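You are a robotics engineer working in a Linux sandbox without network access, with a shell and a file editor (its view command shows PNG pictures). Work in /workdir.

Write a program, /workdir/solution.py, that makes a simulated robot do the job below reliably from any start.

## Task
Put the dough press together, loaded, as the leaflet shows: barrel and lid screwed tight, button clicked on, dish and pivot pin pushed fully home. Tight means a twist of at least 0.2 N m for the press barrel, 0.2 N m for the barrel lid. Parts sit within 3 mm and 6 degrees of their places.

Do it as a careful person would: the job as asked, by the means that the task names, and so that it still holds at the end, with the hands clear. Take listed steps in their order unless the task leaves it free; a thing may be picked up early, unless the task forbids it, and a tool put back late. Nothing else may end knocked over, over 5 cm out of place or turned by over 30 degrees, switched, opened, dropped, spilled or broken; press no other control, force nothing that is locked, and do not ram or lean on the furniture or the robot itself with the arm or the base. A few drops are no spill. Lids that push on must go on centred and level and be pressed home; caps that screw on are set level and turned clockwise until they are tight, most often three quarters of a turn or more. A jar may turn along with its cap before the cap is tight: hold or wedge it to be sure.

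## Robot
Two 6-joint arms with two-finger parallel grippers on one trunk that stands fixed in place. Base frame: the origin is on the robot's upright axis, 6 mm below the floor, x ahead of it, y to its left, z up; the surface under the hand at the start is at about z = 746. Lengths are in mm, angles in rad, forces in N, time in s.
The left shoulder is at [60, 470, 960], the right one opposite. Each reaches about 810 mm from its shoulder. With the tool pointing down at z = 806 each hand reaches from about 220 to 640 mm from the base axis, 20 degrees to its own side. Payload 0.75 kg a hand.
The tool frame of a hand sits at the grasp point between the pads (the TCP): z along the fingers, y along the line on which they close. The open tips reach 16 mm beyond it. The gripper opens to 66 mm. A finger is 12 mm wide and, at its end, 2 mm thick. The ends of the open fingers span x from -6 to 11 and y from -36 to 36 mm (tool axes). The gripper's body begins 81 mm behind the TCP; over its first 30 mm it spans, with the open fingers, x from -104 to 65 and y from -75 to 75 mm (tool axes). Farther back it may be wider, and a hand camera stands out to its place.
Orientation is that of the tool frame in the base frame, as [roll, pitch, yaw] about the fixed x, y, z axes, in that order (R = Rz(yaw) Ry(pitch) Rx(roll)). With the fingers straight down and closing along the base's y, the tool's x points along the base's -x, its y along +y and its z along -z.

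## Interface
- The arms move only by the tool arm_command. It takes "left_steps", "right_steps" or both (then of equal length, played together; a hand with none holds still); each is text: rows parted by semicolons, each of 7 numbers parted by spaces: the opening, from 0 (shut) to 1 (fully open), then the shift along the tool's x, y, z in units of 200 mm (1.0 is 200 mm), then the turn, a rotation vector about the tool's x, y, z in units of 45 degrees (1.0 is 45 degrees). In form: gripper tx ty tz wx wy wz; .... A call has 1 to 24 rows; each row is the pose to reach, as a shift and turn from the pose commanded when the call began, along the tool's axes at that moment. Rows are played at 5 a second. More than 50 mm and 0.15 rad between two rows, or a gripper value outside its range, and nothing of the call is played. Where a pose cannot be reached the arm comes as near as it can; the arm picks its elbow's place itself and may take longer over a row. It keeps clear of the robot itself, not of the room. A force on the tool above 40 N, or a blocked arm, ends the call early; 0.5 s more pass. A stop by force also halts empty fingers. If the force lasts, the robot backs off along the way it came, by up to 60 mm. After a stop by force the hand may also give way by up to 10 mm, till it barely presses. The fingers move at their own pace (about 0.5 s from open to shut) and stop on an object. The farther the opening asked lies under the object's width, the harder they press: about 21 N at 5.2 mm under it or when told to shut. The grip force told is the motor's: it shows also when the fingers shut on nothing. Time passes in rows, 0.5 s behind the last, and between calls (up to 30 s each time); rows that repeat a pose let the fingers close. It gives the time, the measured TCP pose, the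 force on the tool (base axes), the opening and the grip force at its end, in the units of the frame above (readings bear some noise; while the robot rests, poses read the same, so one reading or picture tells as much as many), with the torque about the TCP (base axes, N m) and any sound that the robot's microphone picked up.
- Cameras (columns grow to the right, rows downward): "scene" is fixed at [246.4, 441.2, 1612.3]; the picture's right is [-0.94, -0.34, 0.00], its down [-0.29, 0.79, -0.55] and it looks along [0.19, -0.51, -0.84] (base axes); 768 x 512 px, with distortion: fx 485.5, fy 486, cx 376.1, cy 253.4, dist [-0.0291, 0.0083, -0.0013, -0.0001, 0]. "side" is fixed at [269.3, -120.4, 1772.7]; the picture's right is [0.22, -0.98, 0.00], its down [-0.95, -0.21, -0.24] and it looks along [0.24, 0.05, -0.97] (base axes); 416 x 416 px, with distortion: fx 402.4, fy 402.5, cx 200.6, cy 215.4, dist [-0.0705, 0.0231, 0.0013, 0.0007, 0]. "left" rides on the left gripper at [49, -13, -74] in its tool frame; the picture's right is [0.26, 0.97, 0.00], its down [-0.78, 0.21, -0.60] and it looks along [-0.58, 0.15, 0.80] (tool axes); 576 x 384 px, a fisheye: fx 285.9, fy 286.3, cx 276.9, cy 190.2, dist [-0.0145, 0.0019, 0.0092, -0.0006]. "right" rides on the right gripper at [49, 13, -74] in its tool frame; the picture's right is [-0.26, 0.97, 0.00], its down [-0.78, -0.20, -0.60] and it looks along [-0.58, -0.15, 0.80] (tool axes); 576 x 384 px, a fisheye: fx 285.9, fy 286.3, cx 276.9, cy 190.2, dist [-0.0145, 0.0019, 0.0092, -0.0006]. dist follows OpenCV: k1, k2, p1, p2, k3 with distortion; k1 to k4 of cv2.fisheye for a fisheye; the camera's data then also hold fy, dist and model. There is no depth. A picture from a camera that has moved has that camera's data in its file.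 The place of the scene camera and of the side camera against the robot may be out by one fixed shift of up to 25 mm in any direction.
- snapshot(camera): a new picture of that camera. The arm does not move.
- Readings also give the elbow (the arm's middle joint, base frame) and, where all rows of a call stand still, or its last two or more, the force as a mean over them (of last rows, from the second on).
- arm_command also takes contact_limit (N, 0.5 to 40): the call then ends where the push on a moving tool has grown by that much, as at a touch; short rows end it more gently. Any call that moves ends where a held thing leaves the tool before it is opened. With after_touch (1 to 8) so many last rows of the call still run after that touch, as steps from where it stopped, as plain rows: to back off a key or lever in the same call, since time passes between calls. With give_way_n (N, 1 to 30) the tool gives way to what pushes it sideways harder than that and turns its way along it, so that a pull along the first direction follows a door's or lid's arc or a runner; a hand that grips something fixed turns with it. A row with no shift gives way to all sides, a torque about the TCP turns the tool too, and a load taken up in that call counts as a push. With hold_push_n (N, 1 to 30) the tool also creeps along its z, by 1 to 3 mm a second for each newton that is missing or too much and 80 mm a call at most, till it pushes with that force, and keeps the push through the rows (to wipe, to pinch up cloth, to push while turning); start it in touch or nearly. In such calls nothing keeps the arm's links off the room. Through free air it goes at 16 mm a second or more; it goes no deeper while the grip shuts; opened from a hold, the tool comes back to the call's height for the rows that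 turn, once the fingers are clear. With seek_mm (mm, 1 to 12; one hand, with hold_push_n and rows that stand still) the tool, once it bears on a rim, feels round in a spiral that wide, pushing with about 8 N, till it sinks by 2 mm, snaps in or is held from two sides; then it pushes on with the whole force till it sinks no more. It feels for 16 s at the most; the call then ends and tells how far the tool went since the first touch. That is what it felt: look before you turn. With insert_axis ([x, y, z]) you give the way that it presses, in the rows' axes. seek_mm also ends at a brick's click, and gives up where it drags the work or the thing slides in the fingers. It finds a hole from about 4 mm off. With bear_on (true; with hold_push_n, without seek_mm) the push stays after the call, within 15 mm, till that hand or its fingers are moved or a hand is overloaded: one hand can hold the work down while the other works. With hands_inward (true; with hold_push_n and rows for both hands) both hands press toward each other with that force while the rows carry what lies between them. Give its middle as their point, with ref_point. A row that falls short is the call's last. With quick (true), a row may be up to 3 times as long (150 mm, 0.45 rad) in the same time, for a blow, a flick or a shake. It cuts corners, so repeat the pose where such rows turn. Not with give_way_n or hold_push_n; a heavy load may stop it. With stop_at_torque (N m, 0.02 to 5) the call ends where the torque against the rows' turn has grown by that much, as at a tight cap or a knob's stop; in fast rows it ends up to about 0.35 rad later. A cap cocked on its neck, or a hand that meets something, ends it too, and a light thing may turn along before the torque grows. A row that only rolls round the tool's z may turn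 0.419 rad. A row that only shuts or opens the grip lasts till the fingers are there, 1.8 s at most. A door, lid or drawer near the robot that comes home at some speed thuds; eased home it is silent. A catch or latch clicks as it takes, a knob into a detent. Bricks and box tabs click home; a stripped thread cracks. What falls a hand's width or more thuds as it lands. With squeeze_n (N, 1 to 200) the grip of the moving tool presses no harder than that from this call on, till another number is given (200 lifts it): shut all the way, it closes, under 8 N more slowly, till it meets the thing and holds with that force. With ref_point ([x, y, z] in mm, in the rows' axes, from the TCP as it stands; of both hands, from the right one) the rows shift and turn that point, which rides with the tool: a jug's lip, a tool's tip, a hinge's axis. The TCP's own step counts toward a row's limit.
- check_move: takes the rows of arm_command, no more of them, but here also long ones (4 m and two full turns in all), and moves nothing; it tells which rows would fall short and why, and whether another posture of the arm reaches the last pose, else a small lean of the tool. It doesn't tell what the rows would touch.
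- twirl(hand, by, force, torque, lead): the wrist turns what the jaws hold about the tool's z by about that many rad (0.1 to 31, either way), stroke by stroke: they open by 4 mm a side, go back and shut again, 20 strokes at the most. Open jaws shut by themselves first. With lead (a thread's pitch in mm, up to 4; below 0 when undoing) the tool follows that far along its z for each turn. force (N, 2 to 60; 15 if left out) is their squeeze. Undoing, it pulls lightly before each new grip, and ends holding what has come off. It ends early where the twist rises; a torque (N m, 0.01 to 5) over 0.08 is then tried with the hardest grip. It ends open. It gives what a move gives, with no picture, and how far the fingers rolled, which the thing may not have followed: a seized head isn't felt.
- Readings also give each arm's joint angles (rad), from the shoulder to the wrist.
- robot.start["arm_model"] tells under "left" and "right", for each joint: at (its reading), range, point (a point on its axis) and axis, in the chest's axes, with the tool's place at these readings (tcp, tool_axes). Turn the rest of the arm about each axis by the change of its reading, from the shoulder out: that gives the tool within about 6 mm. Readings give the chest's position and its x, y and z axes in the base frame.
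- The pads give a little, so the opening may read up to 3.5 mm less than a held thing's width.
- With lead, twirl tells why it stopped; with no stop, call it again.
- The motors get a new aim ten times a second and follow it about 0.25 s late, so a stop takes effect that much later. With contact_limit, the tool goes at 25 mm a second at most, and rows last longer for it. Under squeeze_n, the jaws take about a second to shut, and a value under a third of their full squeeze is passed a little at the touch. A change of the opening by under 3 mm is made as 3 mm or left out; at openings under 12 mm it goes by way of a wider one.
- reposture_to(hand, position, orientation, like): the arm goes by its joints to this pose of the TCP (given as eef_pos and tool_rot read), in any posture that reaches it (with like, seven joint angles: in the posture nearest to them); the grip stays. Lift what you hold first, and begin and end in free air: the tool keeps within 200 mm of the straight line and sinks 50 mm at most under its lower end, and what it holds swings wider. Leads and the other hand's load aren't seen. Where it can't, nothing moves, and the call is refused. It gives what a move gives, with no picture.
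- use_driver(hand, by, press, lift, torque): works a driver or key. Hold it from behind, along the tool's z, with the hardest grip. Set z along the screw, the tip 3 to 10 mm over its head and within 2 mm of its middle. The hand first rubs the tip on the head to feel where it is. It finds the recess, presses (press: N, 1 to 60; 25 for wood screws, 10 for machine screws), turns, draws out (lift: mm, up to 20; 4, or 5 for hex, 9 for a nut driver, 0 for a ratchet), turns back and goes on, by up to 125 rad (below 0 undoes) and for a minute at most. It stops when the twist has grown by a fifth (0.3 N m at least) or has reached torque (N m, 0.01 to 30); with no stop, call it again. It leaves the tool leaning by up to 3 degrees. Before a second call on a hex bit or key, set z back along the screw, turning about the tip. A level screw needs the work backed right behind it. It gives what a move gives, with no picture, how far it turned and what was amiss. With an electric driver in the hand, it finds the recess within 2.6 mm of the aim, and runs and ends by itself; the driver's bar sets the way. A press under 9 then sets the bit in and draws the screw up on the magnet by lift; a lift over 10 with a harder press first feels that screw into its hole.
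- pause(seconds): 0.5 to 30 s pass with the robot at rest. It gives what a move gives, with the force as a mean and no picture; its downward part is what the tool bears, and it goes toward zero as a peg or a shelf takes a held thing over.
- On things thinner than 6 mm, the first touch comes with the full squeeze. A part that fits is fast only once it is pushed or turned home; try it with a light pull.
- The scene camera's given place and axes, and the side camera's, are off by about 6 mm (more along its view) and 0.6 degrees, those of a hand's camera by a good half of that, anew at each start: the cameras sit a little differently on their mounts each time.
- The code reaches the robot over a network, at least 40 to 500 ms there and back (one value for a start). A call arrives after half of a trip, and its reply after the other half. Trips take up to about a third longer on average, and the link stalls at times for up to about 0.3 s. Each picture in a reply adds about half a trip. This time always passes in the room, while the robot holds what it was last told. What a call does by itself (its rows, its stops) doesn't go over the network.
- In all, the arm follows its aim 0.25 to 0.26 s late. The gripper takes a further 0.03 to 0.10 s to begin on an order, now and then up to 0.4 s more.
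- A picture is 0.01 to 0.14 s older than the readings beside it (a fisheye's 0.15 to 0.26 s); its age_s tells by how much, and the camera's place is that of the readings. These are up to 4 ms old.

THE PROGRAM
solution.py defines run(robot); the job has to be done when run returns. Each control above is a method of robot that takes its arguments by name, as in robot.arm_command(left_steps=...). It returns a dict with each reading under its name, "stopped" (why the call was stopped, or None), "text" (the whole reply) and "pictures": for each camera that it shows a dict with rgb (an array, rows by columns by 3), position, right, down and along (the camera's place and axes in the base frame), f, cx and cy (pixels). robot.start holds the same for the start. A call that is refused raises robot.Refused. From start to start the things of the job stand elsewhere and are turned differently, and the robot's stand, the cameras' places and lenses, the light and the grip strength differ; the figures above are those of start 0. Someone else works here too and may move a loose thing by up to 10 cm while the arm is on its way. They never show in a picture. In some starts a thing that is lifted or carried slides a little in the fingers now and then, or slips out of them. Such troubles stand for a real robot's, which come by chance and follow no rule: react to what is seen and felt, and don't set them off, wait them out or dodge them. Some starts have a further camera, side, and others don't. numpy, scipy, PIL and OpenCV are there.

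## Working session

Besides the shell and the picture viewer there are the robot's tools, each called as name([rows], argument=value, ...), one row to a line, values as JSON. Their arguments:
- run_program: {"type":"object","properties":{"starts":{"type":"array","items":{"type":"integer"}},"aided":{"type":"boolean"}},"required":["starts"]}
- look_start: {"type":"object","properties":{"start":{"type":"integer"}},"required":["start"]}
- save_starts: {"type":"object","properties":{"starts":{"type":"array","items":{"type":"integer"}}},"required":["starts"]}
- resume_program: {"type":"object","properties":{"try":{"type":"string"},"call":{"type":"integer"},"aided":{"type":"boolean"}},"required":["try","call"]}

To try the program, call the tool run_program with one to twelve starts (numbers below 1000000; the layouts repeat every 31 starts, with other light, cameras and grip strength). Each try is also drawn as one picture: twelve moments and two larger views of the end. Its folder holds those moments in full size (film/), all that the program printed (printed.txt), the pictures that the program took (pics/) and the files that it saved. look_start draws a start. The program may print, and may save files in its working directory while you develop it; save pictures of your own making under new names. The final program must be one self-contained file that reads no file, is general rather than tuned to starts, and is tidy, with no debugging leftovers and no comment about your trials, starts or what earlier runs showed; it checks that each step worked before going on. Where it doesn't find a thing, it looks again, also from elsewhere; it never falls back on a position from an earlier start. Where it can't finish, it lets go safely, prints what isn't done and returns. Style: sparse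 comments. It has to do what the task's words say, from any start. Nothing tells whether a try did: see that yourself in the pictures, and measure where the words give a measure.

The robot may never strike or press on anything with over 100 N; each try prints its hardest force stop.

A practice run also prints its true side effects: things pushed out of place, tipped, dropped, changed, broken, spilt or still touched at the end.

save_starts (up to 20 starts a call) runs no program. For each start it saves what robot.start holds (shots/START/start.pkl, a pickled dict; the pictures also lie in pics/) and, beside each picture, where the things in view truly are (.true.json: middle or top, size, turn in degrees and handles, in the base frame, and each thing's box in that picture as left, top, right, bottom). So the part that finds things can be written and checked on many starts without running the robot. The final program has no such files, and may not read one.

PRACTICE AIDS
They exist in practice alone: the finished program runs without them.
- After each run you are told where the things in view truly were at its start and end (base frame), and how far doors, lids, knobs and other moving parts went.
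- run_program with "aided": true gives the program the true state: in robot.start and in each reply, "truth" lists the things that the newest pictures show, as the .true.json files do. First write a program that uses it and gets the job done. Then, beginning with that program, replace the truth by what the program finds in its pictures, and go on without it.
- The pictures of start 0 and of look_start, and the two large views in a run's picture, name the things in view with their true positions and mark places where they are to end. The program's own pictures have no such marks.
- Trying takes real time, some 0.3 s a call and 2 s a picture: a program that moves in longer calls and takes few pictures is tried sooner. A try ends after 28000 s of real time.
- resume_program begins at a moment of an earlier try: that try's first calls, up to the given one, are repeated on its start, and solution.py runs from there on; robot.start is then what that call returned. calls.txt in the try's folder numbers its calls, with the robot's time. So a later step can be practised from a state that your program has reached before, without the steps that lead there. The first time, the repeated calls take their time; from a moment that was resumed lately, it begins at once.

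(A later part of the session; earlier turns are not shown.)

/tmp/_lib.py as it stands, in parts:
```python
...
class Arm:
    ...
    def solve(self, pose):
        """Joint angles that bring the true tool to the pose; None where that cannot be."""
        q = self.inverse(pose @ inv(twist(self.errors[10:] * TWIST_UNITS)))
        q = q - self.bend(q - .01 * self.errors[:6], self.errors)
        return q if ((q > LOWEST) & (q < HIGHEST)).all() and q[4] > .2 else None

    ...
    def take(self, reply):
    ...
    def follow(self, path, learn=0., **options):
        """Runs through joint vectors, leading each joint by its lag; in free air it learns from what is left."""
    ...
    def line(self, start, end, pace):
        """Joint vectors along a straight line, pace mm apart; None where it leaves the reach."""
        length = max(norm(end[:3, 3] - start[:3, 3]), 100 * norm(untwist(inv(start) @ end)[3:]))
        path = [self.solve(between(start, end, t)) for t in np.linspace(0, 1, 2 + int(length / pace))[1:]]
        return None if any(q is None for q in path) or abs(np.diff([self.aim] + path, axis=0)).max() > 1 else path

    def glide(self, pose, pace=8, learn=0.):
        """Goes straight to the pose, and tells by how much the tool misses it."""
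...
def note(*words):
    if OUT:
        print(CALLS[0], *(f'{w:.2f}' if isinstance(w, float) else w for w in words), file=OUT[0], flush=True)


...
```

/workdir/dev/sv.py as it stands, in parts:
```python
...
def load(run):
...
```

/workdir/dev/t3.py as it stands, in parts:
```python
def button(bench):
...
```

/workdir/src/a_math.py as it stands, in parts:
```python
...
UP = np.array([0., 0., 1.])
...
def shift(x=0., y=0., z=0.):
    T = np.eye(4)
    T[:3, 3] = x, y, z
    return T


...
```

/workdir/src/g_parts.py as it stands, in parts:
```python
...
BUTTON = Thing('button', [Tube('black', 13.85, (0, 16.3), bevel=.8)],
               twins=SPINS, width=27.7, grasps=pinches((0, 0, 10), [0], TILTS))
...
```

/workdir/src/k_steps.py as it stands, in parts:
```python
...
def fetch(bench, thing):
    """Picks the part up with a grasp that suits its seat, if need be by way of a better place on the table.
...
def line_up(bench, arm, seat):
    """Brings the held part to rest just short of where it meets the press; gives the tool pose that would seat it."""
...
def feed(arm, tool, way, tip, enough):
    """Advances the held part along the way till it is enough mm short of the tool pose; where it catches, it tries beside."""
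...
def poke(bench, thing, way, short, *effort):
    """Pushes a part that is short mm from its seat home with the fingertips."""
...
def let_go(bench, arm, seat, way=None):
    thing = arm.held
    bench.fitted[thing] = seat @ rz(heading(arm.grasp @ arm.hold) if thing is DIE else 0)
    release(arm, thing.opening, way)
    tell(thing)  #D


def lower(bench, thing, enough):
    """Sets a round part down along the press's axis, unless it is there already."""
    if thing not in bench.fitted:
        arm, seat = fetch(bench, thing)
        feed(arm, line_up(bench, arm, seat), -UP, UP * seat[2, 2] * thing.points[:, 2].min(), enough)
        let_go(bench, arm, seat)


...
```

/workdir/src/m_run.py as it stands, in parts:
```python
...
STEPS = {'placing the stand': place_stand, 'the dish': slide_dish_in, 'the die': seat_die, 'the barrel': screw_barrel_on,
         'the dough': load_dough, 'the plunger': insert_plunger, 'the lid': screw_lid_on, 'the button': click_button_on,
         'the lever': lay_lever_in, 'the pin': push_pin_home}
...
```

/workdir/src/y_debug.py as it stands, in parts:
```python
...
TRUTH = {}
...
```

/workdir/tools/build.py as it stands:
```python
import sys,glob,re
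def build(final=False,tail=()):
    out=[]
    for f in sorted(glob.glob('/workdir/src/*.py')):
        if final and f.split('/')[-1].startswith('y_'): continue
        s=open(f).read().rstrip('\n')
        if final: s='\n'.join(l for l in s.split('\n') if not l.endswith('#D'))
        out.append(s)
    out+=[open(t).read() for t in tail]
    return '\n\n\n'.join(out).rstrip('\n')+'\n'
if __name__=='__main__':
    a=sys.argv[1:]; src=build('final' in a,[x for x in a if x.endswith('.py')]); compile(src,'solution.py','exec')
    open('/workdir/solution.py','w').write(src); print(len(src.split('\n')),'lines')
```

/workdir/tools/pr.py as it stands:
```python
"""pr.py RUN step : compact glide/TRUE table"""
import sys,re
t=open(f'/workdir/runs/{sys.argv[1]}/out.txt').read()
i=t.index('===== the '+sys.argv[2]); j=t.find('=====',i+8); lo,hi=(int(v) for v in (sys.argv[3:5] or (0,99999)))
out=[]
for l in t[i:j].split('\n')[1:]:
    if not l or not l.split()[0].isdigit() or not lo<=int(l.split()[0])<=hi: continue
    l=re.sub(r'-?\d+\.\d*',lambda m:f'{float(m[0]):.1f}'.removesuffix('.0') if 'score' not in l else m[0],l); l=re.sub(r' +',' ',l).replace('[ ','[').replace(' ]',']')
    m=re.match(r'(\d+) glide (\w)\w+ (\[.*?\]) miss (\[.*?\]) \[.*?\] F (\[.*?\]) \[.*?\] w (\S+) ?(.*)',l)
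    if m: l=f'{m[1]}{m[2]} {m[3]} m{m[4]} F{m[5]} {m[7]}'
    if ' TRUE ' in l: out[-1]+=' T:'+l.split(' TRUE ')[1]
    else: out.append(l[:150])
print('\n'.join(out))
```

```bash
cd /workdir && python3 tools/pr.py 027_start10 button 500 523; python3 tools/pr.py 027_start2 button 604 630; for s in 1 2 3 5 6 10; do echo "--- $s"; python3 - <<E
import pickle
L=pickle.load(open('/workdir/runs/027_start$s/log.pkl','rb')); last=None; out=[]
for l in L:
    if l[0]=='snap' and 'dough roll' in l[9] and 'plunger' in l[9]:
        z=l[9]['dough press stand']['foot_top_z'][0]; d=l[9]['dough roll']; p=l[9]['plunger']
        v=([int(a-z) for a in d['foot_top_z']],[int(a) for a in d['size']],d['tilt'],int(p['foot_top_z'][0]-z))
        if v!=last and (v[0][0]<100 and v[3]<130 and (v[3]>100 or v[3]<2)): out.append(f'{l[2]}:{v}'.replace(' ',''))
        last=v
print(' '.join(out[-7:]))
E
grep "=====" runs/027_start$s/out.txt | tail -6 | tr '\n' ' ' | sed 's/=====//g'; echo; done
```

```text
500 held button score 0.77 0.52 n 61 moved [0.2 -0.06 -0.37] [-0.08 -0.29 0.02] wide 0.70 0.46 [0.02 -0.01 -0.77] [1.54 4.63 -0.29]
500 fit ['stand'] score 0.91 n 273 moved [-0.21 0.78 0.55] [0.02 -0.17 -0.]
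501l [382.2 47.1 954.3] m[-0.6 -0.2 -1.2] F[1.5 -0.6 2.6] 
502 held button score 0.78 0.55 n 63 moved [-0.08 0.02 0.1] [-0.05 -0.15 0.01] wide 0.80 0.50 [-0.07 0.01 -0.54] [1.86 4.75 -0.36]
502 fit ['stand'] score 0.91 n 275 moved [-0.49 0.26 0.12] [-0.07 -0.12 0.08]
503l [382.1 47 949] m[-0.3 -0.1 0.1] F[2.4 -1.6 2.6] 
504l [382.1 47 947] m[0.2 -0.3 -1.8] F[-6.7 8.7 -2.4]  T:button [-0.3 -0.7 187] yaw -84 tilt 1 [178 196]
505l [382.1 47 939.2] m[0.2 0.6 0] F[-4.8 5.9 -0.8] 
505 feed 3.2 [0.2 0.6 0] [0 0 0] T:button [-0.3 -0.7 180] yaw -85 tilt 1 [172 189]
506l [382.1 47 936.7] m[-0.2 0.4 2.1] F[-0.8 0.4 2.2]  T:button [-0.3 -0.7 180] yaw -85 tilt 1 [172 189]
507l [382.1 47 934.2] m[0.5 0 3.3] F[0.2 -0.3 4]  T:button [0 0.2 179] yaw -85 tilt 1 [171 188]
508l [382.1 47 931.7] m[1.1 -0.6 5] F[-0.3 -0.5 6]  T:button [1.3 0.8 178] yaw -84 tilt 1 [170 187]
509l [382.1 47 929.2] m[1.1 -0.7 5.5] F[-0.2 1.5 6.6]  T:button [1 -0.1 176] yaw -84 tilt 1 [168 185]
510l [382.1 47 926.7] m[1.3 -0.9 7.7] F[0.5 -0.5 8.2]  T:button [1.3 0.8 176] yaw -84 tilt 1 [167 184]
511l [382.1 47 924.2] m[1.1 -0.5 8.1] F[0.8 -0.8 10.1]  T:button [1.3 0.8 174] yaw -84 tilt 1 [165 182]
512l [382.1 47 921.7] m[1.2 -0.6 10.5] F[-1.4 1.6 11]  T:button [1.3 0.8 174] yaw -84 tilt 1 [165 182]
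513l [382.1 47 919.2] m[1.4 -0.5 11.7] F[-1.5 1.7 13]  T:button [1.3 0.8 172] yaw -84 tilt 1 [164 181]
514l [382.1 47 916.7] m[1.3 -0.7 12.5] F[-0.5 -0.2 16.9]  T:button [1.3 0.8 171] yaw -85 tilt 1 [162 179]
515l [382.1 47 914.2] m[1.6 -1 13.9] F[-1.6 1 19]  T:button [1.3 0.8 170] yaw -86 tilt 1 [161 179]
516l [382.1 47 911.7] m[1.8 -1.2 15.8] F[-1.2 1.3 19]  T:button [1.3 0.8 170] yaw -87 tilt 1 [161 179]
517l [382.1 47 909.2] m[1.7 -1.2 17.9] F[-2.6 1.3 19.7]  T:button [1.3 0.8 169] yaw -88 tilt 1 [161 178]
518l [382.1 47 906.7] m[2.1 -1.4 19] F[-2.9 2.8 21.3]  T:button [1 -0.1 169] yaw -89 tilt 1 [160 178]
519l [382.1 47 904.2] m[2.1 -1.9 19.9] F[-2.8 1.1 21.9]  T:button [1 -0.1 168] yaw -91 tilt 1 [159 177]
519 SNAP 
521 grip left 45.7 46.1 0 
522l [384 45.1 970.3] m[0.6 0.6 -2.6] F[1.4 -1.3 -3.3]  T:button [0 0.2 174] yaw -91 tilt 0 [166 183]
523 travel left [380 440 977] q [-0.1 -0.2 2.1 -0 1.1 -0.1] vias 0 miss [1.2 0.6 0.8] w 46.1 
604 held button score 0.81 0.57 n 63 moved [0.09 -0.04 -0.1] [0.04 -0.13 -0.01] wide 0.71 0.43 [3.94 -0.75 -4.32] [-0.89 -25.51 -0.03]
604 fit ['stand'] score 0.91 n 255 moved [-1.44 0.96 0.77] [-0.11 -0.07 0.22]
605l [416.3 48.8 956.7] m[1.5 0.1 -2.1] F[10.7 -10.7 1.6] 
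606 held button score 0.82 0.56 n 65 moved [-0.02 0.03 0.05] [-0. -0.08 0.] wide 0.68 0.45 [3.8 -0.4 -3.98] [-0.92 -24.22 0.09]
606 fit ['stand'] score 0.92 n 262 moved [-1.31 0.61 0.66] [-0.14 -0.05 0.13]
607l [416.5 48.5 951.7] m[0.3 0.6 0.2] F[9.7 -10.4 1.3] 
608l [416.5 48.5 949.7] m[-0.5 0.3 0.3] F[7.8 -8.5 1.7]  T:button [-0.4 -0.1 189] yaw -128 tilt 1 [180 197]
609l [416.5 48.5 944] m[-0.7 -0.8 2] F[1.3 -1.4 4.2] 
609 feed 7.3 [-0.7 -1 0] [0 0 0] T:button [0.5 -0.7 184] yaw -128 tilt 1 [175 192]
610l [416.5 48.5 939.9] m[-0.9 -0.9 1.4] F[2.8 -2.4 5.4] 
610 feed 2.7 [-0.8 -1.1 0] [0 0 0] T:button [0.5 -0.7 180] yaw -129 tilt 1 [171 188]
611l [416.5 48.5 937.4] m[-0.2 -0.8 1.5] F[-7 9.7 1.2]  T:button [1 0.2 178] yaw -129 tilt 1 [169 186]
612l [416.5 48.5 934.9] m[-0.3 -0.8 3.5] F[-3 4.6 3]  T:button [1 0.2 177] yaw -129 tilt 1 [169 186]
613l [416.5 48.5 932.4] m[0.1 -0.8 5.8] F[1.9 1 5.6]  T:button [1 0.2 177] yaw -129 tilt 1 [168 185]
614l [416.5 48.5 929.9] m[0.2 -1.1 6.8] F[2.2 -1.4 7.7]  T:button [1 0.2 175] yaw -129 tilt 1 [167 184]
615l [416.5 48.5 927.4] m[0.2 -1.1 7.8] F[1.4 -0.5 8.2]  T:button [1 0.2 174] yaw -129 tilt 1 [166 182]
616l [416.5 48.5 924.9] m[0.4 -1 7.8] F[1.9 -2.6 11.1]  T:button [1 0.2 171] yaw -129 tilt 1 [163 180]
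617l [416.5 48.5 922.4] m[0.8 -1.1 8.9] F[2.7 -2.2 15.9]  T:button [1 0.2 170] yaw -129 tilt 1 [162 179]
618l [416.5 48.5 919.9] m[0.8 -1 10.7] F[1.7 -0.9 16.7]  T:button [1 0.2 169] yaw -129 tilt 1 [161 178]
619l [416.5 48.5 917.4] m[0.8 -0.9 12.2] F[2.4 -1.9 17.8]  T:button [1 0.2 168] yaw -129 tilt 1 [160 177]
620l [416.5 48.5 914.9] m[0.8 -1 14.4] F[-1.8 0.7 16.9]  T:button [1 0.2 168] yaw -129 tilt 1 [159 176]
621l [416.5 48.5 912.4] m[0.8 -1.3 16.4] F[-0.3 1.4 18.3]  T:button [1.5 1 168] yaw -129 tilt 1 [159 176]
622l [416.5 48.5 909.9] m[1.1 -1.3 19.5] F[0.6 1.3 21.5] heard: snap T:button [1 0.2 169] yaw -132 tilt 2 [161 178]
622 SNAP snap
624 grip left 45.7 45.2 0.1 
625l [417.6 47.7 976.8] m[-1.2 0.1 -3.5] F[0.1 -0.2 -5.1]  T:button [0.1 0.7 174] yaw -133 tilt 0 [166 182]
626 travel left [380 440 976.6] q [-0.1 -0.2 2.1 0 1.1 -0.1] vias 0 miss [-0.4 0.5 -1.6] w 45.2 
627 travel right [328.5 -6.4 978.9] q [1.2 0.2 1.8 -1 0.6 1.2] vias 0 miss [-0.3 -0.9 -2.3] w 66 
628 fit ['stand'] score 0.93 n 184 moved [-0.69 -0.12 -0.73] [-0.01 0.02 -0.48]
628 fit ['button'] score 0.98 n 46 moved [-0.09 -0.47 -4.75] [0.17 -1.63 0.]
628 SEEN button [0.3 -0.5 -4.8] [1.5 -0.7 0] 1 T:button [0.1 0.7 174] yaw -133 tilt 0 [166 182] T:stand [407.3 47.7 747] -58 tilt 0
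629 CHECKPOINT click_button_on 1246.5 cpu 46.5
629 
--- 1
4:([5,45],[44,43,40],0,0) 323:([46,86],[44,43,40],0,0) 341:([80,120],[44,43,40],0,0) 365:([80,120],[44,43,40],0,122) 492:([79,119],[44,43,40],0,118) 515:([77,118],[44,43,40],0,115) 559:([77,117],[44,43,40],0,115)
314  the dough 339  the plunger 366  the lid 458  the button 516  the lever 560  the pin 
--- 2
4:([5,45],[44,43,40],0,0) 87:([5,45],[44,43,40],0,0) 456:([46,87],[44,43,40],0,0) 476:([80,120],[44,43,40],0,0) 504:([80,120],[44,43,40],0,121) 628:([78,118],[44,43,40],0,117) 682:([78,118],[44,43,40],0,116)
447  the dough 473  the plunger 505  the lid 592  the button 629  the lever 683  the pin 
--- 3
4:([5,45],[44,43,40],0,0) 67:([5,45],[44,43,40],0,0) 382:([49,89],[44,43,40],0,0) 400:([80,120],[44,43,40],0,0) 422:([80,120],[44,43,40],0,122) 557:([80,120],[44,43,40],0,120)
163  the barrel 374  the dough 398  the plunger 423  the lid 526  the button 558  the lever 
--- 5
4:([5,45],[44,43,40],0,0) 536:([49,89],[44,43,40],0,0) 556:([79,119],[44,43,40],0,0) 585:([79,119],[44,43,40],0,121) 720:([77,118],[44,43,40],0,116) 828:([77,117],[44,43,40],0,115) 861:([77,118],[44,43,40],0,116)
527  the dough 554  the plunger 586  the lid 683  the button 782  the lever 829  the pin 
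--- 6
143:([5,45],[44,43,40],0,0) 415:([48,89],[44,43,40],0,0) 433:([79,119],[44,43,40],0,0) 458:([79,119],[44,43,40],0,122) 593:([77,117],[44,43,40],0,115) 613:([77,117],[44,43,40],0,116) 690:([77,117],[44,43,40],0,115)
406  the dough 431  the plunger 459  the lid 554  the button 614  the lever 658  the pin 
--- 10
340:([50,90],[44,43,40],0,0) 359:([80,120],[44,43,40],0,0) 389:([80,120],[44,43,40],0,120) 525:([78,118],[44,43,40],0,116) 548:([79,119],[44,43,40],0,118) 577:([78,118],[44,43,40],0,117) 631:([79,119],[44,43,40],0,117)
331  the dough 356  the plunger 390  the lid 488  the button 549  the lever 578  the pin 
```

```bash
cd /workdir && for s in 1 2 3 5 6 10; do echo "--- $s"; awk '/===== the dough/,/===== the plunger/' runs/027_start$s/out.txt | grep -E "grip|FETCH|feed|TROUBLE" | cut -c1-100 | tr '\n' ';'; echo; awk '/===== the dough/,/===== the plunger/' runs/027_start$s/out.txt | grep -o " w [0-9.]*" | tr -d '\n'; echo; grep -m1 -E "grip \w+ 0 " runs/027_start$s/out.txt; done; python3 tools/pr.py 027_start1 dough
```

```text
--- 1
314 FETCH dough left tilt -0.00 cost 0.03 seat 0.01 0.01;321 grip left 0 39.90 2.80 ;331 feed 52.50 [-0.8  0.7  0. ] [0. 0. 0.];332 feed 46.63 [-0.19  0.16  0.  ] [0. 0. 0.];333 feed 40.34 [0.07 0.05 0.  ] [0. 0. 0.];334 feed 35.03 [ 0.32 -0.04  0.  ] [0. 0. 0.];335 feed 29.63 [0.16 0.06 0.  ] [0. 0. 0.];337 grip left 61.40 60.90 0.00 ;
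 w 65.90 w 65.90 w 65.90 w 60.90 w 60.90 w 39.90 w 39.90 w 39.90 w 39.90 w 39.90 w 39.90 w 39.90 w 39.90 w 39.90 w 39.90 w 39.90 w 60.90
57 grip right 0 11.30 33.30 
--- 2
447 FETCH dough left tilt -12.00 cost 0.15 seat 0.05 0.05;454 grip left 0 39.40 2.90 ;464 feed 56.09 [ 1.14 -0.29  0.  ] [0. 0. 0.];465 feed 50.27 [ 1.56 -0.43  0.  ] [0. 0. 0.];466 feed 45.40 [ 1.7  -1.11  0.  ] [0. 0. 0.];467 feed 40.81 [ 0.6  -0.34  0.  ] [0. 0. 0.];468 feed 36.91 [ 1.38 -0.62  0.  ] [0. 0. 0.];469 feed 31.91 [ 0.65 -0.43  0.  ] [0. 0. 0.];471 grip left 61.40 61.40 0.00 ;
 w 66.00 w 66.00 w 66.00 w 61.00 w 61.00 w 39.40 w 39.40 w 39.40 w 39.40 w 39.40 w 39.40 w 39.40 w 39.40 w 39.40 w 39.40 w 39.40 w 39.40 w 61.40
62 grip right 0 46.80 32.70 
--- 3
374 FETCH dough left tilt -0.00 cost 0.08 seat 0.04 0.04;380 grip left 0 38.80 3.70 ;390 feed 52.80 [-0.24  0.54  0.  ] [0. 0. 0.];391 feed 48.02 [-0.1  -0.42  0.  ] [0. 0. 0.];392 feed 43.40 [-0.29 -0.51  0.  ] [0. 0. 0.];393 feed 38.94 [-0.55  0.08  0.  ] [0. 0. 0.];394 feed 32.60 [-1.35  0.09  0.  ] [0. 0. 0.];396 grip left 61.40 61.70 0.20 ;
 w 66.00 w 66.00 w 61.10 w 61.10 w 38.80 w 38.80 w 38.80 w 38.80 w 38.80 w 38.80 w 38.80 w 38.80 w 38.80 w 38.80 w 38.80 w 61.70
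56 grip left 0 10.80 24.40 
--- 5
527 FETCH dough left tilt -0.00 cost 0.03 seat 0.01 0.01;534 grip left 0 39.20 3.00 ;544 feed 55.14 [-0.02 -0.03  0.  ] [0. 0. 0.];545 feed 50.36 [ 0.72 -0.17  0.  ] [0. 0. 0.];546 feed 46.14 [1.02 0.59 0.  ] [0. 0. 0.];547 feed 42.63 [1.14 0.18 0.  ] [0. 0. 0.];548 feed 38.92 [1.08 0.45 0.  ] [0. 0. 0.];549 feed 35.73 [1.05 0.58 0.  ] [0. 0. 0.];550 feed 32.43 [ 0.14 -0.23  0.  ] [0. 0. 0.];552 grip left 61.40 61.20 0.00 ;
 w 66.00 w 66.00 w 66.00 w 61.00 w 61.00 w 39.20 w 39.20 w 39.20 w 39.20 w 39.20 w 39.20 w 39.20 w 39.20 w 39.20 w 39.20 w 39.20 w 39.20 w 39.20 w 61.20
57 grip right 0 27.50 23.20 
--- 6
406 FETCH dough left tilt -12.00 cost 0.14 seat 0.05 0.05;413 grip left 0 39.40 2.60 ;423 feed 54.54 [ 1.39 -0.48  0.  ] [0. 0. 0.];424 feed 48.24 [0.91 0.08 0.  ] [0. 0. 0.];425 feed 42.44 [ 1.06 -0.24  0.  ] [0. 0. 0.];426 feed 37.86 [ 1.47 -0.84  0.  ] [0. 0. 0.];427 feed 33.17 [ 0.74 -0.04  0.  ] [0. 0. 0.];429 grip left 61.40 61.40 0.10 ;
 w 65.60 w 65.90 w 65.90 w 61.10 w 61.10 w 39.40 w 39.40 w 39.40 w 39.40 w 39.40 w 39.40 w 39.40 w 39.40 w 39.40 w 39.40 w 39.40 w 61.40
56 grip left 0 57.30 24.50 
--- 10
331 FETCH dough left tilt -0.00 cost 0.14 seat 0.06 0.05;338 grip left 0 38.20 3.90 ;348 feed 51.24 [-0.62  0.75  0.  ] [0. 0. 0.];349 feed 46.14 [0.08 0.21 0.  ] [0. 0. 0.];350 feed 41.17 [-0.45  1.17  0.  ] [0. 0. 0.];351 feed 35.52 [-0.12  0.23  0.  ] [0. 0. 0.];352 feed 29.82 [0.18 0.29 0.  ] [0. 0. 0.];354 grip left 61.40 60.80 0.20 ;
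 w 65.70 w 66.10 w 66.10 w 61.00 w 61.00 w 38.20 w 38.20 w 38.20 w 38.20 w 38.20 w 38.20 w 38.20 w 38.20 w 38.20 w 38.20 w 38.20 w 61.20
58 grip left 0 55.10 32.60 
314 FETCH dough left tilt -0 cost 0 seat 0 0
315 travel right [380 -440 963.6] q [0.1 -0.2 2.1 0.1 1.1 0.2] vias 0 miss [0.1 0.4 0.7] w 65.9 
316 travel left [477.8 398.6 832.4] q [-0.2 0.4 1.8 0.1 0.9 0.1] vias 0 miss [-3.2 0.2 -1.4] w 65.9 
317 fit ['dough'] score 0.99 n 124 moved [1.33 1.41 -0.29] [-0.06 -0.16 -0.]
318l [479.1 400 826.1] m[-2.3 -0.3 -1.1] F[-7.1 0.9 1.1] 
319l [479.1 400 795.1] m[2.6 0.1 2.1] F[2.8 -0.4 3.4] 
320l [479.1 400 787.1] m[1 0.5 0.1] F[2.4 -0.3 2.9] 
321 grip left 0 39.9 2.8 
322l [479.1 400 832.1] m[-2.4 -0.7 -4.3] F[-1.1 -0.1 -5.7] 
323 held dough score 0.55 0.39 n 71 moved [-1.92 0.35 4.28] [-0.26 0.04 0.] wide 0.60 0.40 [-2.07 0.45 4.87] [-1.11 -0.48 -0.]
324 travel left [422.6 77.1 949.9] q [-0.8 0.7 0.9 0.1 1.6 0.1] vias 1 miss [2.1 -1.9 3.9] w 39.9 
325l [422.6 77.1 933.9] m[0.1 0.8 -2.2] F[-4.7 6.1 -1.5] 
326 held dough score 0.63 0.40 n 84 moved [-0.19 -0.08 0.57] [-0.8 -0.23 0.01] wide 0.64 0.43 [-2.44 0.76 -0.27] [-0.71 7.23 -0.46]
326 fit ['stand'] score 0.88 n 321 moved [0.78 -0.94 2.12] [-0.32 -0.05 -0.04]
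327l [423.4 77.5 931.6] m[0 -1.8 0.1] F[-9.2 9.7 -3.1] 
328 held dough score 0.61 0.41 n 78 moved [0.42 -0.13 -0.51] [0.29 -0.13 0.01] wide 0.73 0.42 [0.28 -0.29 -1.24] [0.98 1.6 0.2]
328 fit ['stand'] score 0.90 n 325 moved [-0.26 0.32 0.81] [-0.04 0.01 -0.08]
329l [422.8 77.5 924.7] m[0.4 0.7 2] F[2.8 -1.5 3.3] 
330l [422.8 77.5 922.7] m[0 0.1 1.1] F[1.3 -3.4 2.4]  T:dough [-0.8 -1.4 163] yaw -50 tilt 1 [143 184]
331l [422.8 77.5 917.8] m[-0.7 0.6 -2.6] F[-6.4 7.7 -1.6] 
331 feed 52.5 [-0.8 0.7 0] [0 0 0] T:dough [-2.1 -2 155] yaw -50 tilt 1 [135 176]
332l [422.8 77.5 909.2] m[-0 -0 0.1] F[0.9 -2.3 2.8] 
332 feed 46.6 [-0.2 0.2 0] [0 0 0] T:dough [-0.8 -1.4 149] yaw -50 tilt 1 [129 170]
333l [422.8 77.5 903.4] m[0.3 -0 -0.3] F[0.7 -1.3 2.2] 
333 feed 40.3 [0.1 0.1 0] [0 0 0] T:dough [-0.8 -1.4 143] yaw -50 tilt 1 [122 163]
334l [422.8 77.5 897.1] m[0.5 -0.1 0.7] F[1.6 -2.8 2.2] 
334 feed 35 [0.3 -0 0] [0 0 0] T:dough [-0.8 -1.4 137] yaw -50 tilt 1 [117 158]
335l [422.8 77.5 891.8] m[0.3 -0 0.6] F[0.6 -2 2.6] 
335 feed 29.6 [0.2 0.1 0] [0 0 0] T:dough [-0.8 -1.4 132] yaw -50 tilt 1 [111 152]
337 grip left 61.4 60.9 0 
338l [423.7 77.8 936.5] m[-1.3 1 -2.4] F[-0.6 0.4 -5.5]  T:dough [-1.5 -3.3 100] yaw -51 tilt 0 [80 120]
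339 CHECKPOINT load_dough 730.9 cpu 35.9
339 
```

```bash
cd /workdir && ls runs/027_start2/cp_* && cat > solution.py <<'E'
def run(robot):
    pass
E
```

```text
runs/027_start2/cp_113_place_stand.pkl
runs/027_start2/cp_149_slide_dish_in.pkl
runs/027_start2/cp_258_seat_die.pkl
runs/027_start2/cp_447_screw_barrel_on.pkl
runs/027_start2/cp_473_load_dough.pkl
runs/027_start2/cp_505_insert_plunger.pkl
runs/027_start2/cp_592_screw_lid_on.pkl
runs/027_start2/cp_629_click_button_on.pkl
runs/027_start2/cp_683_lay_lever_in.pkl
runs/027_start2/cp_719_push_pin_home.pkl
```

resume_program(try="027_start2", call=592)

```text
start 2: the program ran to its end; ended at 1186 s after 0 calls; force stops 0; side effects: none; picture: runs/028_start2/film.png
truly, at the start (base frame, mm): dough press stand middle [506.0, 50.0, 850.0], turned -79.0 degrees; catch dish middle [509.0, 222.0, 756.0], turned -85.0 degrees; noodle die middle [361.0, 18.0, 755.0], turned -51.0 degrees; dough roll middle [627.0, 330.0, 772.0], turned -107.0 degrees; plunger middle [425.0, -95.0, 776.0], turned -1.0 degrees; press lever middle [646.0, -95.0, 759.0], turned -97.0 degrees; pivot pin middle [559.0, -219.0, 761.0], turned -120.0 degrees; press barrel middle [668.0, 106.0, 776.0], turned 60.0 degrees; barrel lid middle [357.0, -194.0, 757.0], turned 122.0 degrees; thrust button middle [361.0, 188.0, 756.0], turned 142.0 degrees; pin cradle middle [556.0, -219.0, 755.0], turned -119.0 degrees; pink tray middle [422.0, -498.0, 762.0], turned -93.0 degrees
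truly, at the end (base frame, mm): dough press stand middle [415.0, 26.0, 850.0], turned -58.0 degrees; catch dish middle [389.0, 37.0, 771.0], turned 122.0 degrees; noodle die middle [408.0, 47.0, 820.0], turned 2.0 degrees; dough roll middle [409.0, 48.0, 847.0], turned -139.0 degrees; plunger middle [407.0, 48.0, 897.0], turned -29.0 degrees; press lever middle [646.0, -95.0, 759.0], turned -97.0 degrees; pivot pin middle [559.0, -219.0, 761.0], turned -120.0 degrees; press barrel middle [408.0, 48.0, 848.0], turned -109.0 degrees; barrel lid middle [408.0, 48.0, 889.0], turned -64.0 degrees; thrust button middle [361.0, 188.0, 756.0], turned 142.0 degrees; folded teal t-shirt middle [575.0, 586.0, 777.0]; folded grey t-shirt middle [569.0, 580.0, 757.0]; dough saucer middle [627.0, 330.0, 754.0], turned -107.0 degrees; pin cradle middle [556.0, -219.0, 755.0], turned -119.0 degrees
```

```bash
cd /workdir && cat > tools/press.py <<'E'
import sys,re
for run in sys.argv[1:]:
    t=open(f'/workdir/runs/{run}/out.txt').read(); t=t[t.index('===== the button'):]; t=t[t.index(' feed '):t.index('SNAP')]
    F=re.findall(r'F \[\s*\S+\s+\S+\s+(\S+?)\s*\].*\n.*TRUE button.*\[(\d+)\. ',t)
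    print(run,' '.join(f'{float(f):.0f}N:{z}' for f,z in F))
E
python3 tools/press.py 027_start{1,2,3,5,6,10}; python3 tools/pr.py 027_start5 button 728 745 | cut -c1-120; grep -h -i -E "dent|broken|crack" runs/027_start*/printed.txt runs/027_start*/out.txt | head; grep -h -o "heard: .*" runs/027_start*/out.txt | sort | uniq -c
```

```text
027_start1 6N:168 8N:166 11N:165 9N:164 10N:164 14N:164 15N:163 15N:163 17N:163 18N:163 18N:162 20N:162
027_start2 1N:169 3N:169 6N:168 8N:167 8N:166 11N:163 16N:162 17N:161 18N:160 17N:159 18N:159 22N:161
027_start3 5N:168 5N:167 8N:166 9N:165 11N:164 13N:163 16N:162 16N:161 20N:165
027_start5 5N:170 5N:168 6N:168 6N:165 9N:164 13N:162 13N:162 16N:161 18N:160 18N:159 16N:159 18N:158 19N:158 18N:158
027_start6 6N:169 7N:168 7N:166 9N:165 11N:164 11N:163 14N:163 16N:162 17N:162 16N:162 18N:161 18N:161 17N:160 16N:159
027_start10 2N:172 4N:171 6N:170 7N:168 8N:167 10N:165 11N:165 13N:164 17N:162 19N:161 19N:161 20N:161 21N:160 22N:159
728l [425.9 88.8 944.1] m[1.2 -0.3 2.2] F[1.4 -0.8 4] 
729l [425.9 88.8 941.6] m[1.8 -0.6 3.9] F[2 -3.2 9.1] 
730l [425.9 88.8 939.1] m[1.8 -0.6 5.5] F[4.2 -4.6 13.2] 
731l [425.9 88.8 936.6] m[1.8 -0.6 7.9] F[3.8 -2.5 14.9] 
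732l [425.9 88.8 934.1] m[1.9 -0.6 10.3] F[3 -1.1 16.7] 
733l [425.9 88.8 931.6] m[1.9 -0.6 12.8] F[1 0 18.7] 
734l [425.9 88.8 929.1] m[1.9 -0.7 15.4] F[-0.6 0.4 19.8] 
735l [425.9 88.8 926.6] m[2.1 -0.8 17.9] F[-1.2 2 21] 
736l [425.9 88.8 924.1] m[2.2 -1 20.4] F[-2 3.3 25.2] 
737l [425.9 88.8 921.6] m[2.2 -1.6 23.1] F[-2.7 4.5 26.3] 
738l [425.9 88.8 919.1] m[2.3 -1.7 25.7] F[-5.1 7.1 28.1] 
739l [425.9 88.8 916.6] m[2.4 -1.8 28.2] F[-6.4 7 31.8] 
740l [425.9 88.8 914.1] m[2.5 -1.7 30.6] F[-6.1 7.5 33.8] 
741l [425.9 88.8 911.6] m[2.5 -1.8 33.1] F[-5.8 7.3 35.7] 
742 STOP stopped in row 3 (left hand): the force on the tool passed its limit at 44 N (the readings are from after the s
742 TROUBLE Stopped('the left arm stopped: stopped in row 3 (left hand): the force on the tool passed its limit at 44 N 
743l [425.9 87 989.1] m[0.3 1.1 4] F[-5.3 5.6 -3.1] 
744r [380 -440 974.2] m[2 0.3 5.7] F[0 -0.7 -4.3] 
      6 heard: snap
      2 heard: thud
```

```bash
cd /workdir && cat > dev/e1.py <<'E'
def peek(bench, arm, label):
    bench.robot.snapshot(camera='scene'); z = TRUTH['dough press stand']['foot_top_z'][0]
    note('PEEK', label, 't', arm.reply['t'], 'tool', arm.tool()[2, 3] - z, 'F', arm.force, 'dough', TRUTH['dough roll']['foot_top_z'][0] - z, 'plunger', TRUTH['plunger']['foot_top_z'][0] - z, 'button', TRUTH['thrust button']['foot_top_z'][0] - z, arm.heard)


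def click_button_on(bench):
    arm, seat = fetch(bench, BUTTON)
    tool = line_up(bench, arm, seat)
    feed(arm, tool, -UP, (0, 0, 0), 4)
    peek(bench, arm, 'start')
    experiment(bench, arm, tool)
    let_go(bench, arm, seat)
    peek(bench, arm, 'end')
    raise KeyError


STEPS['the button'] = click_button_on
E
cat > dev/e2.py <<'E'
def experiment(bench, arm, tool):
    for depth in (6, 12, 17):
        arm.glide(shift(z=-depth) @ tool, 3); peek(bench, arm, depth)
        arm.take(bench.robot.pause(seconds=10)); peek(bench, arm, 'wait')
        arm.glide(shift(z=3) @ tool, 3); peek(bench, arm, 'back')
E
python3 tools/build.py dev/e1.py dev/e2.py dev/t_run.py
```

```text
2184 lines
```

resume_program(try="027_start2", call=592, aided=true)

```text
start 2: the program ran to its end; ended at 1219 s after 22 calls; force stops 0; side effects: press button is still touched; picture: runs/029_start2/film.png
truly, at the start (base frame, mm): dough press stand middle [506.0, 50.0, 850.0], turned -79.0 degrees; catch dish middle [509.0, 222.0, 756.0], turned -85.0 degrees; noodle die middle [361.0, 18.0, 755.0], turned -51.0 degrees; dough roll middle [627.0, 330.0, 772.0], turned -107.0 degrees; plunger middle [425.0, -95.0, 776.0], turned -1.0 degrees; press lever middle [646.0, -95.0, 759.0], turned -97.0 degrees; pivot pin middle [559.0, -219.0, 761.0], turned -120.0 degrees; press barrel middle [668.0, 106.0, 776.0], turned 60.0 degrees; barrel lid middle [357.0, -194.0, 757.0], turned 122.0 degrees; thrust button middle [361.0, 188.0, 756.0], turned 142.0 degrees; pin cradle middle [556.0, -219.0, 755.0], turned -119.0 degrees; pink tray middle [422.0, -498.0, 762.0], turned -93.0 degrees
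truly, at the end (base frame, mm): dough press stand middle [415.0, 26.0, 850.0], turned -58.0 degrees; catch dish middle [389.0, 37.0, 771.0], turned 122.0 degrees; plunger middle [408.0, 48.0, 897.0], turned -29.0 degrees; press lever middle [646.0, -95.0, 759.0], turned -97.0 degrees; pivot pin middle [559.0, -219.0, 761.0], turned -120.0 degrees; press barrel middle [408.0, 48.0, 848.0], turned -109.0 degrees; barrel lid middle [408.0, 48.0, 889.0], turned -64.0 degrees; thrust button middle [408.0, 48.0, 927.0], turned 174.0 degrees; pink tray middle [422.0, -498.0, 762.0], turned -93.0 degrees; blue tiffin tin middle [625.0, -413.0, 768.0], turned -3.0 degrees; tiffin lid middle [617.0, -572.0, 761.0], turned -93.0 degrees; pin cradle middle [556.0, -219.0, 755.0], turned -119.0 degrees; dough saucer middle [627.0, 330.0, 754.0], turned -107.0 degrees
FAILED KeyError('dough roll')
```

```bash
cd /workdir; grep -E "PEEK|RESUME" $(ls -d runs/0*_start2 | tail -1)/out.txt | sed 's/\.00//g'
```

```text
0 RESUME screw_lid_on 1185.50 1185.50 2.80
    note('PEEK', label, 't', arm.reply['t'], 'tool', arm.tool()[2, 3] - z, 'F', arm.force, 'dough', TRUTH['dough roll']['foot_top_z'][0] - z, 'plunger', TRUTH['plunger']['foot_top_z'][0] - z, 'button', TRUTH['thrust button']['foot_top_z'][0] - z, arm.heard)
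```

```bash
cd /workdir && sed -i "s/ 'dough', TRUTH\['dough roll'\]\['foot_top_z'\]\[0\] - z,//" dev/e1.py && python3 tools/build.py dev/e1.py dev/e2.py dev/t_run.py
```

```text
2184 lines
```

resume_program(try="027_start2", call=592, aided=true)

```text
start 2: the program ran to its end; ended at 1271 s after 44 calls; force stops 0; side effects: none; picture: runs/030_start2/film.png
truly, at the start (base frame, mm): dough press stand middle [506.0, 50.0, 850.0], turned -79.0 degrees; catch dish middle [509.0, 222.0, 756.0], turned -85.0 degrees; noodle die middle [361.0, 18.0, 755.0], turned -51.0 degrees; dough roll middle [627.0, 330.0, 772.0], turned -107.0 degrees; plunger middle [425.0, -95.0, 776.0], turned -1.0 degrees; press lever middle [646.0, -95.0, 759.0], turned -97.0 degrees; pivot pin middle [559.0, -219.0, 761.0], turned -120.0 degrees; press barrel middle [668.0, 106.0, 776.0], turned 60.0 degrees; barrel lid middle [357.0, -194.0, 757.0], turned 122.0 degrees; thrust button middle [361.0, 188.0, 756.0], turned 142.0 degrees; pin cradle middle [556.0, -219.0, 755.0], turned -119.0 degrees; pink tray middle [422.0, -498.0, 762.0], turned -93.0 degrees
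truly, at the end (base frame, mm): dough press stand middle [415.0, 26.0, 850.0], turned -58.0 degrees; catch dish middle [389.0, 37.0, 771.0], turned 122.0 degrees; plunger middle [408.0, 48.0, 894.0], turned -29.0 degrees; press lever middle [646.0, -95.0, 759.0], turned -97.0 degrees; pivot pin middle [559.0, -219.0, 761.0], turned -120.0 degrees; press barrel middle [408.0, 48.0, 848.0], turned -109.0 degrees; barrel lid middle [408.0, 48.0, 889.0], turned -64.0 degrees; thrust button middle [408.0, 48.0, 924.0], turned 172.0 degrees; pink tray middle [422.0, -498.0, 762.0], turned -93.0 degrees; blue tiffin tin middle [625.0, -413.0, 768.0], turned -3.0 degrees; tiffin lid middle [617.0, -572.0, 761.0], turned -93.0 degrees; pin cradle middle [556.0, -219.0, 755.0], turned -119.0 degrees; dough saucer middle [627.0, 330.0, 754.0], turned -107.0 degrees
FAILED KeyError()
```

```bash
cd /workdir; grep -E "PEEK|RESUME" $(ls -d runs/0*_start2 | tail -1)/out.txt | sed 's/\.00//g'
```

```text
0 RESUME screw_lid_on 1185.50 1185.50 2.80
613 PEEK start t 1217.60 tool 193.05 F [ 1.7 -1.9  5.3] plunger 120 button 170 
615 PEEK 6 t 1219.30 tool 190.49 F [ 0.4 -0.6  6.9] plunger 117 button 168 
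617 PEEK wait t 1230.50 tool 190.29 F [-0.2 -0.6  7.3] plunger 117 button 168 
619 PEEK back t 1232.50 tool 194.39 F [-0.3  0.3 -3.9] plunger 118 button 172 
621 PEEK 12 t 1234.90 tool 185.82 F [ 3.  -3.8 11.6] plunger 113 button 163 
623 PEEK wait t 1245.90 tool 185.62 F [ 3.1 -3.4 11.6] plunger 113 button 163 
625 PEEK back t 1248.40 tool 193.11 F [ 0.6  0.1 -4.4] plunger 118 button 170 
627 PEEK 17 t 1251.10 tool 185.02 F [ 0.7 -0.9 15.3] plunger 112 button 162 
629 PEEK wait t 1262.20 tool 184.72 F [ 1.4 -1.  14. ] plunger 112 button 162 
631 PEEK back t 1265 tool 196.78 F [-2.2  1.1 -4.6] plunger 118 button 174 
635 PEEK end t 1270.30 tool 241.18 F [-1.2 -0.2 -4.8] plunger 118 button 168 
```

```bash
cd /workdir && cat > dev/e2.py <<'E'
def experiment(bench, arm, tool):
    for depth in (12, 17, 19, 21, 23, 25, 27, 29, 31, 33, 35):
        arm.glide(shift(z=-depth) @ tool, 2); peek(bench, arm, depth)
        if arm.heard: break
E
python3 tools/build.py dev/e1.py dev/e2.py dev/t_run.py
```

```text
2183 lines
```

resume_program(try="027_start2", call=592, aided=true)

```text
start 2: the program ran to its end; ended at 1240 s after 45 calls; force stops 0; side effects: press dough broken; picture: runs/031_start2/film.png
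truly, at the start (base frame, mm): dough press stand middle [506.0, 50.0, 850.0], turned -79.0 degrees; catch dish middle [509.0, 222.0, 756.0], turned -85.0 degrees; noodle die middle [361.0, 18.0, 755.0], turned -51.0 degrees; dough roll middle [627.0, 330.0, 772.0], turned -107.0 degrees; plunger middle [425.0, -95.0, 776.0], turned -1.0 degrees; press lever middle [646.0, -95.0, 759.0], turned -97.0 degrees; pivot pin middle [559.0, -219.0, 761.0], turned -120.0 degrees; press barrel middle [668.0, 106.0, 776.0], turned 60.0 degrees; barrel lid middle [357.0, -194.0, 757.0], turned 122.0 degrees; thrust button middle [361.0, 188.0, 756.0], turned 142.0 degrees; pin cradle middle [556.0, -219.0, 755.0], turned -119.0 degrees; pink tray middle [422.0, -498.0, 762.0], turned -93.0 degrees
truly, at the end (base frame, mm): dough press stand middle [415.0, 26.0, 850.0], turned -58.0 degrees; catch dish middle [389.0, 37.0, 771.0], turned 122.0 degrees; plunger middle [408.0, 48.0, 892.0], turned -31.0 degrees; press lever middle [646.0, -95.0, 759.0], turned -97.0 degrees; pivot pin middle [559.0, -219.0, 761.0], turned -120.0 degrees; press barrel middle [408.0, 48.0, 848.0], turned -109.0 degrees; barrel lid middle [408.0, 48.0, 889.0], turned -64.0 degrees; thrust button middle [408.0, 48.0, 921.0], turned 163.0 degrees; pink tray middle [422.0, -498.0, 762.0], turned -93.0 degrees; blue tiffin tin middle [625.0, -413.0, 768.0], turned -3.0 degrees; tiffin lid middle [617.0, -572.0, 761.0], turned -93.0 degrees; pin cradle middle [556.0, -219.0, 755.0], turned -119.0 degrees; dough saucer middle [627.0, 330.0, 754.0], turned -107.0 degrees
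FAILED KeyError()
```

```bash
cd /workdir; grep -E "PEEK|RESUME|heard" $(ls -d runs/0*_start2 | tail -1)/out.txt | sed 's/\.00//g'
```

```text
0 RESUME screw_lid_on 1185.50 1185.50 2.80
612 PEEK start t 1216.50 tool 195.52 F [ 1.3 -1.7  3.5] plunger 121 button 173 
614 PEEK 12 t 1219.50 tool 186.31 F [ 1.2 -2.6 10.6] plunger 113 button 164 
616 PEEK 17 t 1221.30 tool 184.64 F [ 0.1 -1.6 16.3] plunger 112 button 162 
618 PEEK 19 t 1222.80 tool 184.25 F [ 0.6 -0.8 16. ] plunger 111 button 161 
620 PEEK 21 t 1224.40 tool 183.37 F [-0.4 -0.1 17.3] plunger 111 button 161 
622 PEEK 23 t 1225.90 tool 182.88 F [-0.8  0.7 18.1] plunger 110 button 160 
624 PEEK 25 t 1227.40 tool 182.19 F [ 0.4  1.2 19.1] plunger 109 button 160 
626 PEEK 27 t 1228.90 tool 181.24 F [-1.   0.6 18.8] plunger 109 button 159 
628 PEEK 29 t 1230.40 tool 181.63 F [-1.4  1.3 18.9] plunger 109 button 159 
630 PEEK 31 t 1231.90 tool 179.98 F [ 0.1  1.5 17.4] plunger 109 button 158 
631 glide left [416.27  48.47 905.57] miss [ 3.07 -2.63 22.48] [-1.52 -1.77 -0.08] F [ 0.9 -0.5 22.4] [0.28 0.17 0.02] w 26.80 heard: snap
632 PEEK 33 t 1233.50 tool 181.04 F [ 0.9 -0.5 22.4] plunger 113 button 162 snap
636 PEEK end t 1238.70 tool 226.05 F [ 0.   0.4 -4.8] plunger 117 button 166 
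```

```bash
cd /workdir && for s in 1 2 3 5 6 10; do awk '/===== the plunger/,/===== the lid/' runs/027_start$s/out.txt | grep "TRUE plunger" | tail -4 | sed 's/.*tilt//' | tr '\n' ' '; echo; done; cat > dev/e2.py <<'E'
def experiment(bench, arm, tool):
    arm.glide(shift(z=-36) @ tool, 40); peek(bench, arm, 36)
    arm.glide(shift(z=-2) @ tool, 40); peek(bench, arm, 2)
E
python3 tools/build.py dev/e1.py dev/e2.py dev/t_run.py
```

```text
 1 [125. 183.]  1 [123. 180.]  1 [122. 180.]  1 [122. 180.] 
 1 [125. 183.]  1 [121. 180.]  1 [121. 180.]  1 [121. 180.] 
 1 [127. 185.]  1 [123. 181.]  1 [122. 180.]  1 [122. 180.] 
 1 [125. 183.]  2 [121. 181.]  2 [121. 180.]  2 [121. 180.] 
 1 [124. 182.]  1 [122. 180.]  1 [122. 180.]  1 [122. 180.] 
 1 [124. 182.]  0 [121. 178.]  1 [120. 178.]  1 [120. 178.] 
2182 lines
```

resume_program(try="027_start2", call=592, aided=true)

```text
start 2: the program ran to its end; ended at 1226 s after 29 calls; force stops 0; side effects: none; picture: runs/032_start2/film.png
truly, at the start (base frame, mm): dough press stand middle [506.0, 50.0, 850.0], turned -79.0 degrees; catch dish middle [509.0, 222.0, 756.0], turned -85.0 degrees; noodle die middle [361.0, 18.0, 755.0], turned -51.0 degrees; dough roll middle [627.0, 330.0, 772.0], turned -107.0 degrees; plunger middle [425.0, -95.0, 776.0], turned -1.0 degrees; press lever middle [646.0, -95.0, 759.0], turned -97.0 degrees; pivot pin middle [559.0, -219.0, 761.0], turned -120.0 degrees; press barrel middle [668.0, 106.0, 776.0], turned 60.0 degrees; barrel lid middle [357.0, -194.0, 757.0], turned 122.0 degrees; thrust button middle [361.0, 188.0, 756.0], turned 142.0 degrees; pin cradle middle [556.0, -219.0, 755.0], turned -119.0 degrees; pink tray middle [422.0, -498.0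, 762.0], turned -93.0 degrees
truly, at the end (base frame, mm): dough press stand middle [413.0, 29.0, 850.0], turned -58.0 degrees; catch dish middle [386.0, 40.0, 771.0], turned 122.0 degrees; plunger middle [404.0, 51.0, 895.0], turned -36.0 degrees; press lever middle [646.0, -95.0, 759.0], turned -97.0 degrees; pivot pin middle [559.0, -219.0, 761.0], turned -120.0 degrees; press barrel middle [405.0, 51.0, 848.0], turned -109.0 degrees; barrel lid middle [405.0, 51.0, 889.0], turned -63.0 degrees; thrust button middle [404.0, 51.0, 924.0], turned 161.0 degrees; pink tray middle [422.0, -498.0, 762.0], turned -93.0 degrees; blue tiffin tin middle [625.0, -413.0, 768.0], turned -3.0 degrees; tiffin lid middle [617.0, -572.0, 761.0], turned -93.0 degrees; pin cradle middle [556.0, -219.0, 755.0], turned -119.0 degrees; dough saucer middle [627.0, 330.0, 754.0], turned -107.0 degrees
FAILED KeyError()
```

```bash
cd /workdir; grep -E "PEEK|RESUME|heard" $(ls -d runs/0*_start2 | tail -1)/out.txt | sed 's/\.00//g'
```

```text
0 RESUME screw_lid_on 1185.50 1185.50 2.80
612 PEEK start t 1216.40 tool 195.25 F [  9.3 -10.9   1.2] plunger 121 button 173 
613 glide left [415.83  48.98 902.62] miss [ 2.82 -2.45 24.55] [-2.23 -1.74  0.37] F [-0.5  2.2 21.9] [0.32 0.12 0.05] w 27.20 heard: snap
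614 PEEK 36 t 1218.20 tool 180.18 F [-0.5  2.2 21.9] plunger 117 button 166 snap
616 PEEK 2 t 1219.80 tool 186.14 F [ -8.6  11.  -22.4] plunger 124 button 173 
620 PEEK end t 1225.50 tool 229.97 F [-0.7 -0.8 -4.2] plunger 120 button 169 
```

```bash
cd /workdir
cat > dev/e1.py <<'E'
def peek(bench, arm, label):
    bench.robot.snapshot(camera='scene'); z = TRUTH['dough press stand']['foot_top_z'][0]
    note('PEEK', label, 't', arm.reply['t'], 'tool', arm.tool()[2, 3] - z, 'F', arm.force, 'plunger', TRUTH['plunger']['foot_top_z'][0] - z, 'button', TRUTH['thrust button']['foot_top_z'][0] - z, arm.heard)


def click_button_on(bench):
    global press_home
    lower(bench, BUTTON, 4)
    press_home = lambda arm, *a: experiment(bench, arm, arm.tool(arm.aim))
    poke(bench, BUTTON, -UP, 5, 34, 50)
    peek(bench, bench.left, 'end')
    raise KeyError


STEPS['the button'] = click_button_on
E
cat > dev/e2.py <<'E'
def experiment(bench, arm, tool):
    peek(bench, arm, 'start')
    for depth in (20, 26, 32, 38, 44):
        low = arm.solve(shift(z=-depth) @ tool)
        arm.follow([low, low, low, arm.aim]); peek(bench, arm, depth)
        if arm.heard: break
E
python3 tools/build.py dev/e1.py dev/e2.py dev/t_run.py
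```

```text
2183 lines
```

resume_program(try="027_start2", call=592, aided=true)

```text
start 2: the program ran to its end; ended at 1237 s after 35 calls; force stops 0; side effects: none; picture: runs/033_start2/film.png
truly, at the start (base frame, mm): dough press stand middle [506.0, 50.0, 850.0], turned -79.0 degrees; catch dish middle [509.0, 222.0, 756.0], turned -85.0 degrees; noodle die middle [361.0, 18.0, 755.0], turned -51.0 degrees; dough roll middle [627.0, 330.0, 772.0], turned -107.0 degrees; plunger middle [425.0, -95.0, 776.0], turned -1.0 degrees; press lever middle [646.0, -95.0, 759.0], turned -97.0 degrees; pivot pin middle [559.0, -219.0, 761.0], turned -120.0 degrees; press barrel middle [668.0, 106.0, 776.0], turned 60.0 degrees; barrel lid middle [357.0, -194.0, 757.0], turned 122.0 degrees; thrust button middle [361.0, 188.0, 756.0], turned 142.0 degrees; pin cradle middle [556.0, -219.0, 755.0], turned -119.0 degrees; pink tray middle [422.0, -498.0, 762.0], turned -93.0 degrees
truly, at the end (base frame, mm): dough press stand middle [415.0, 26.0, 850.0], turned -58.0 degrees; catch dish middle [389.0, 37.0, 771.0], turned 122.0 degrees; plunger middle [408.0, 48.0, 895.0], turned -29.0 degrees; press lever middle [646.0, -95.0, 759.0], turned -97.0 degrees; pivot pin middle [559.0, -219.0, 761.0], turned -120.0 degrees; press barrel middle [408.0, 48.0, 848.0], turned -109.0 degrees; barrel lid middle [408.0, 48.0, 889.0], turned -64.0 degrees; thrust button middle [408.0, 48.0, 925.0], turned 173.0 degrees; pink tray middle [422.0, -498.0, 762.0], turned -93.0 degrees; blue tiffin tin middle [625.0, -413.0, 768.0], turned -3.0 degrees; tiffin lid middle [617.0, -572.0, 761.0], turned -93.0 degrees; pin cradle middle [556.0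, -219.0, 755.0], turned -119.0 degrees; dough saucer middle [627.0, 330.0, 754.0], turned -107.0 degrees
FAILED KeyError()
```

```bash
cd /workdir; grep -E "PEEK|RESUME|heard" $(ls -d runs/0*_start2 | tail -1)/out.txt | sed 's/\.00//g'; cat > dev/e2.py <<'E'
def experiment(bench, arm, tool):
    peek(bench, arm, 'start')
    low = arm.line(tool, shift(z=-42) @ tool, 4)
    arm.follow(low + [low[-1], arm.aim]); peek(bench, arm, 42)
E
python3 tools/build.py dev/e1.py dev/e2.py dev/t_run.py
```

```text
0 RESUME screw_lid_on 1185.50 1185.50 2.80
621 PEEK start t 1230.30 tool 206.05 F [ 1.5 -1.   2.9] plunger 119 button 170 
623 PEEK 20 t 1232.50 tool 208.58 F [-2.6  3.2 -3.3] plunger 119 button 169 snap
626 PEEK end t 1236 tool 245.02 F [-0.9  1.7 -4.7] plunger 120 button 170 
2181 lines
```

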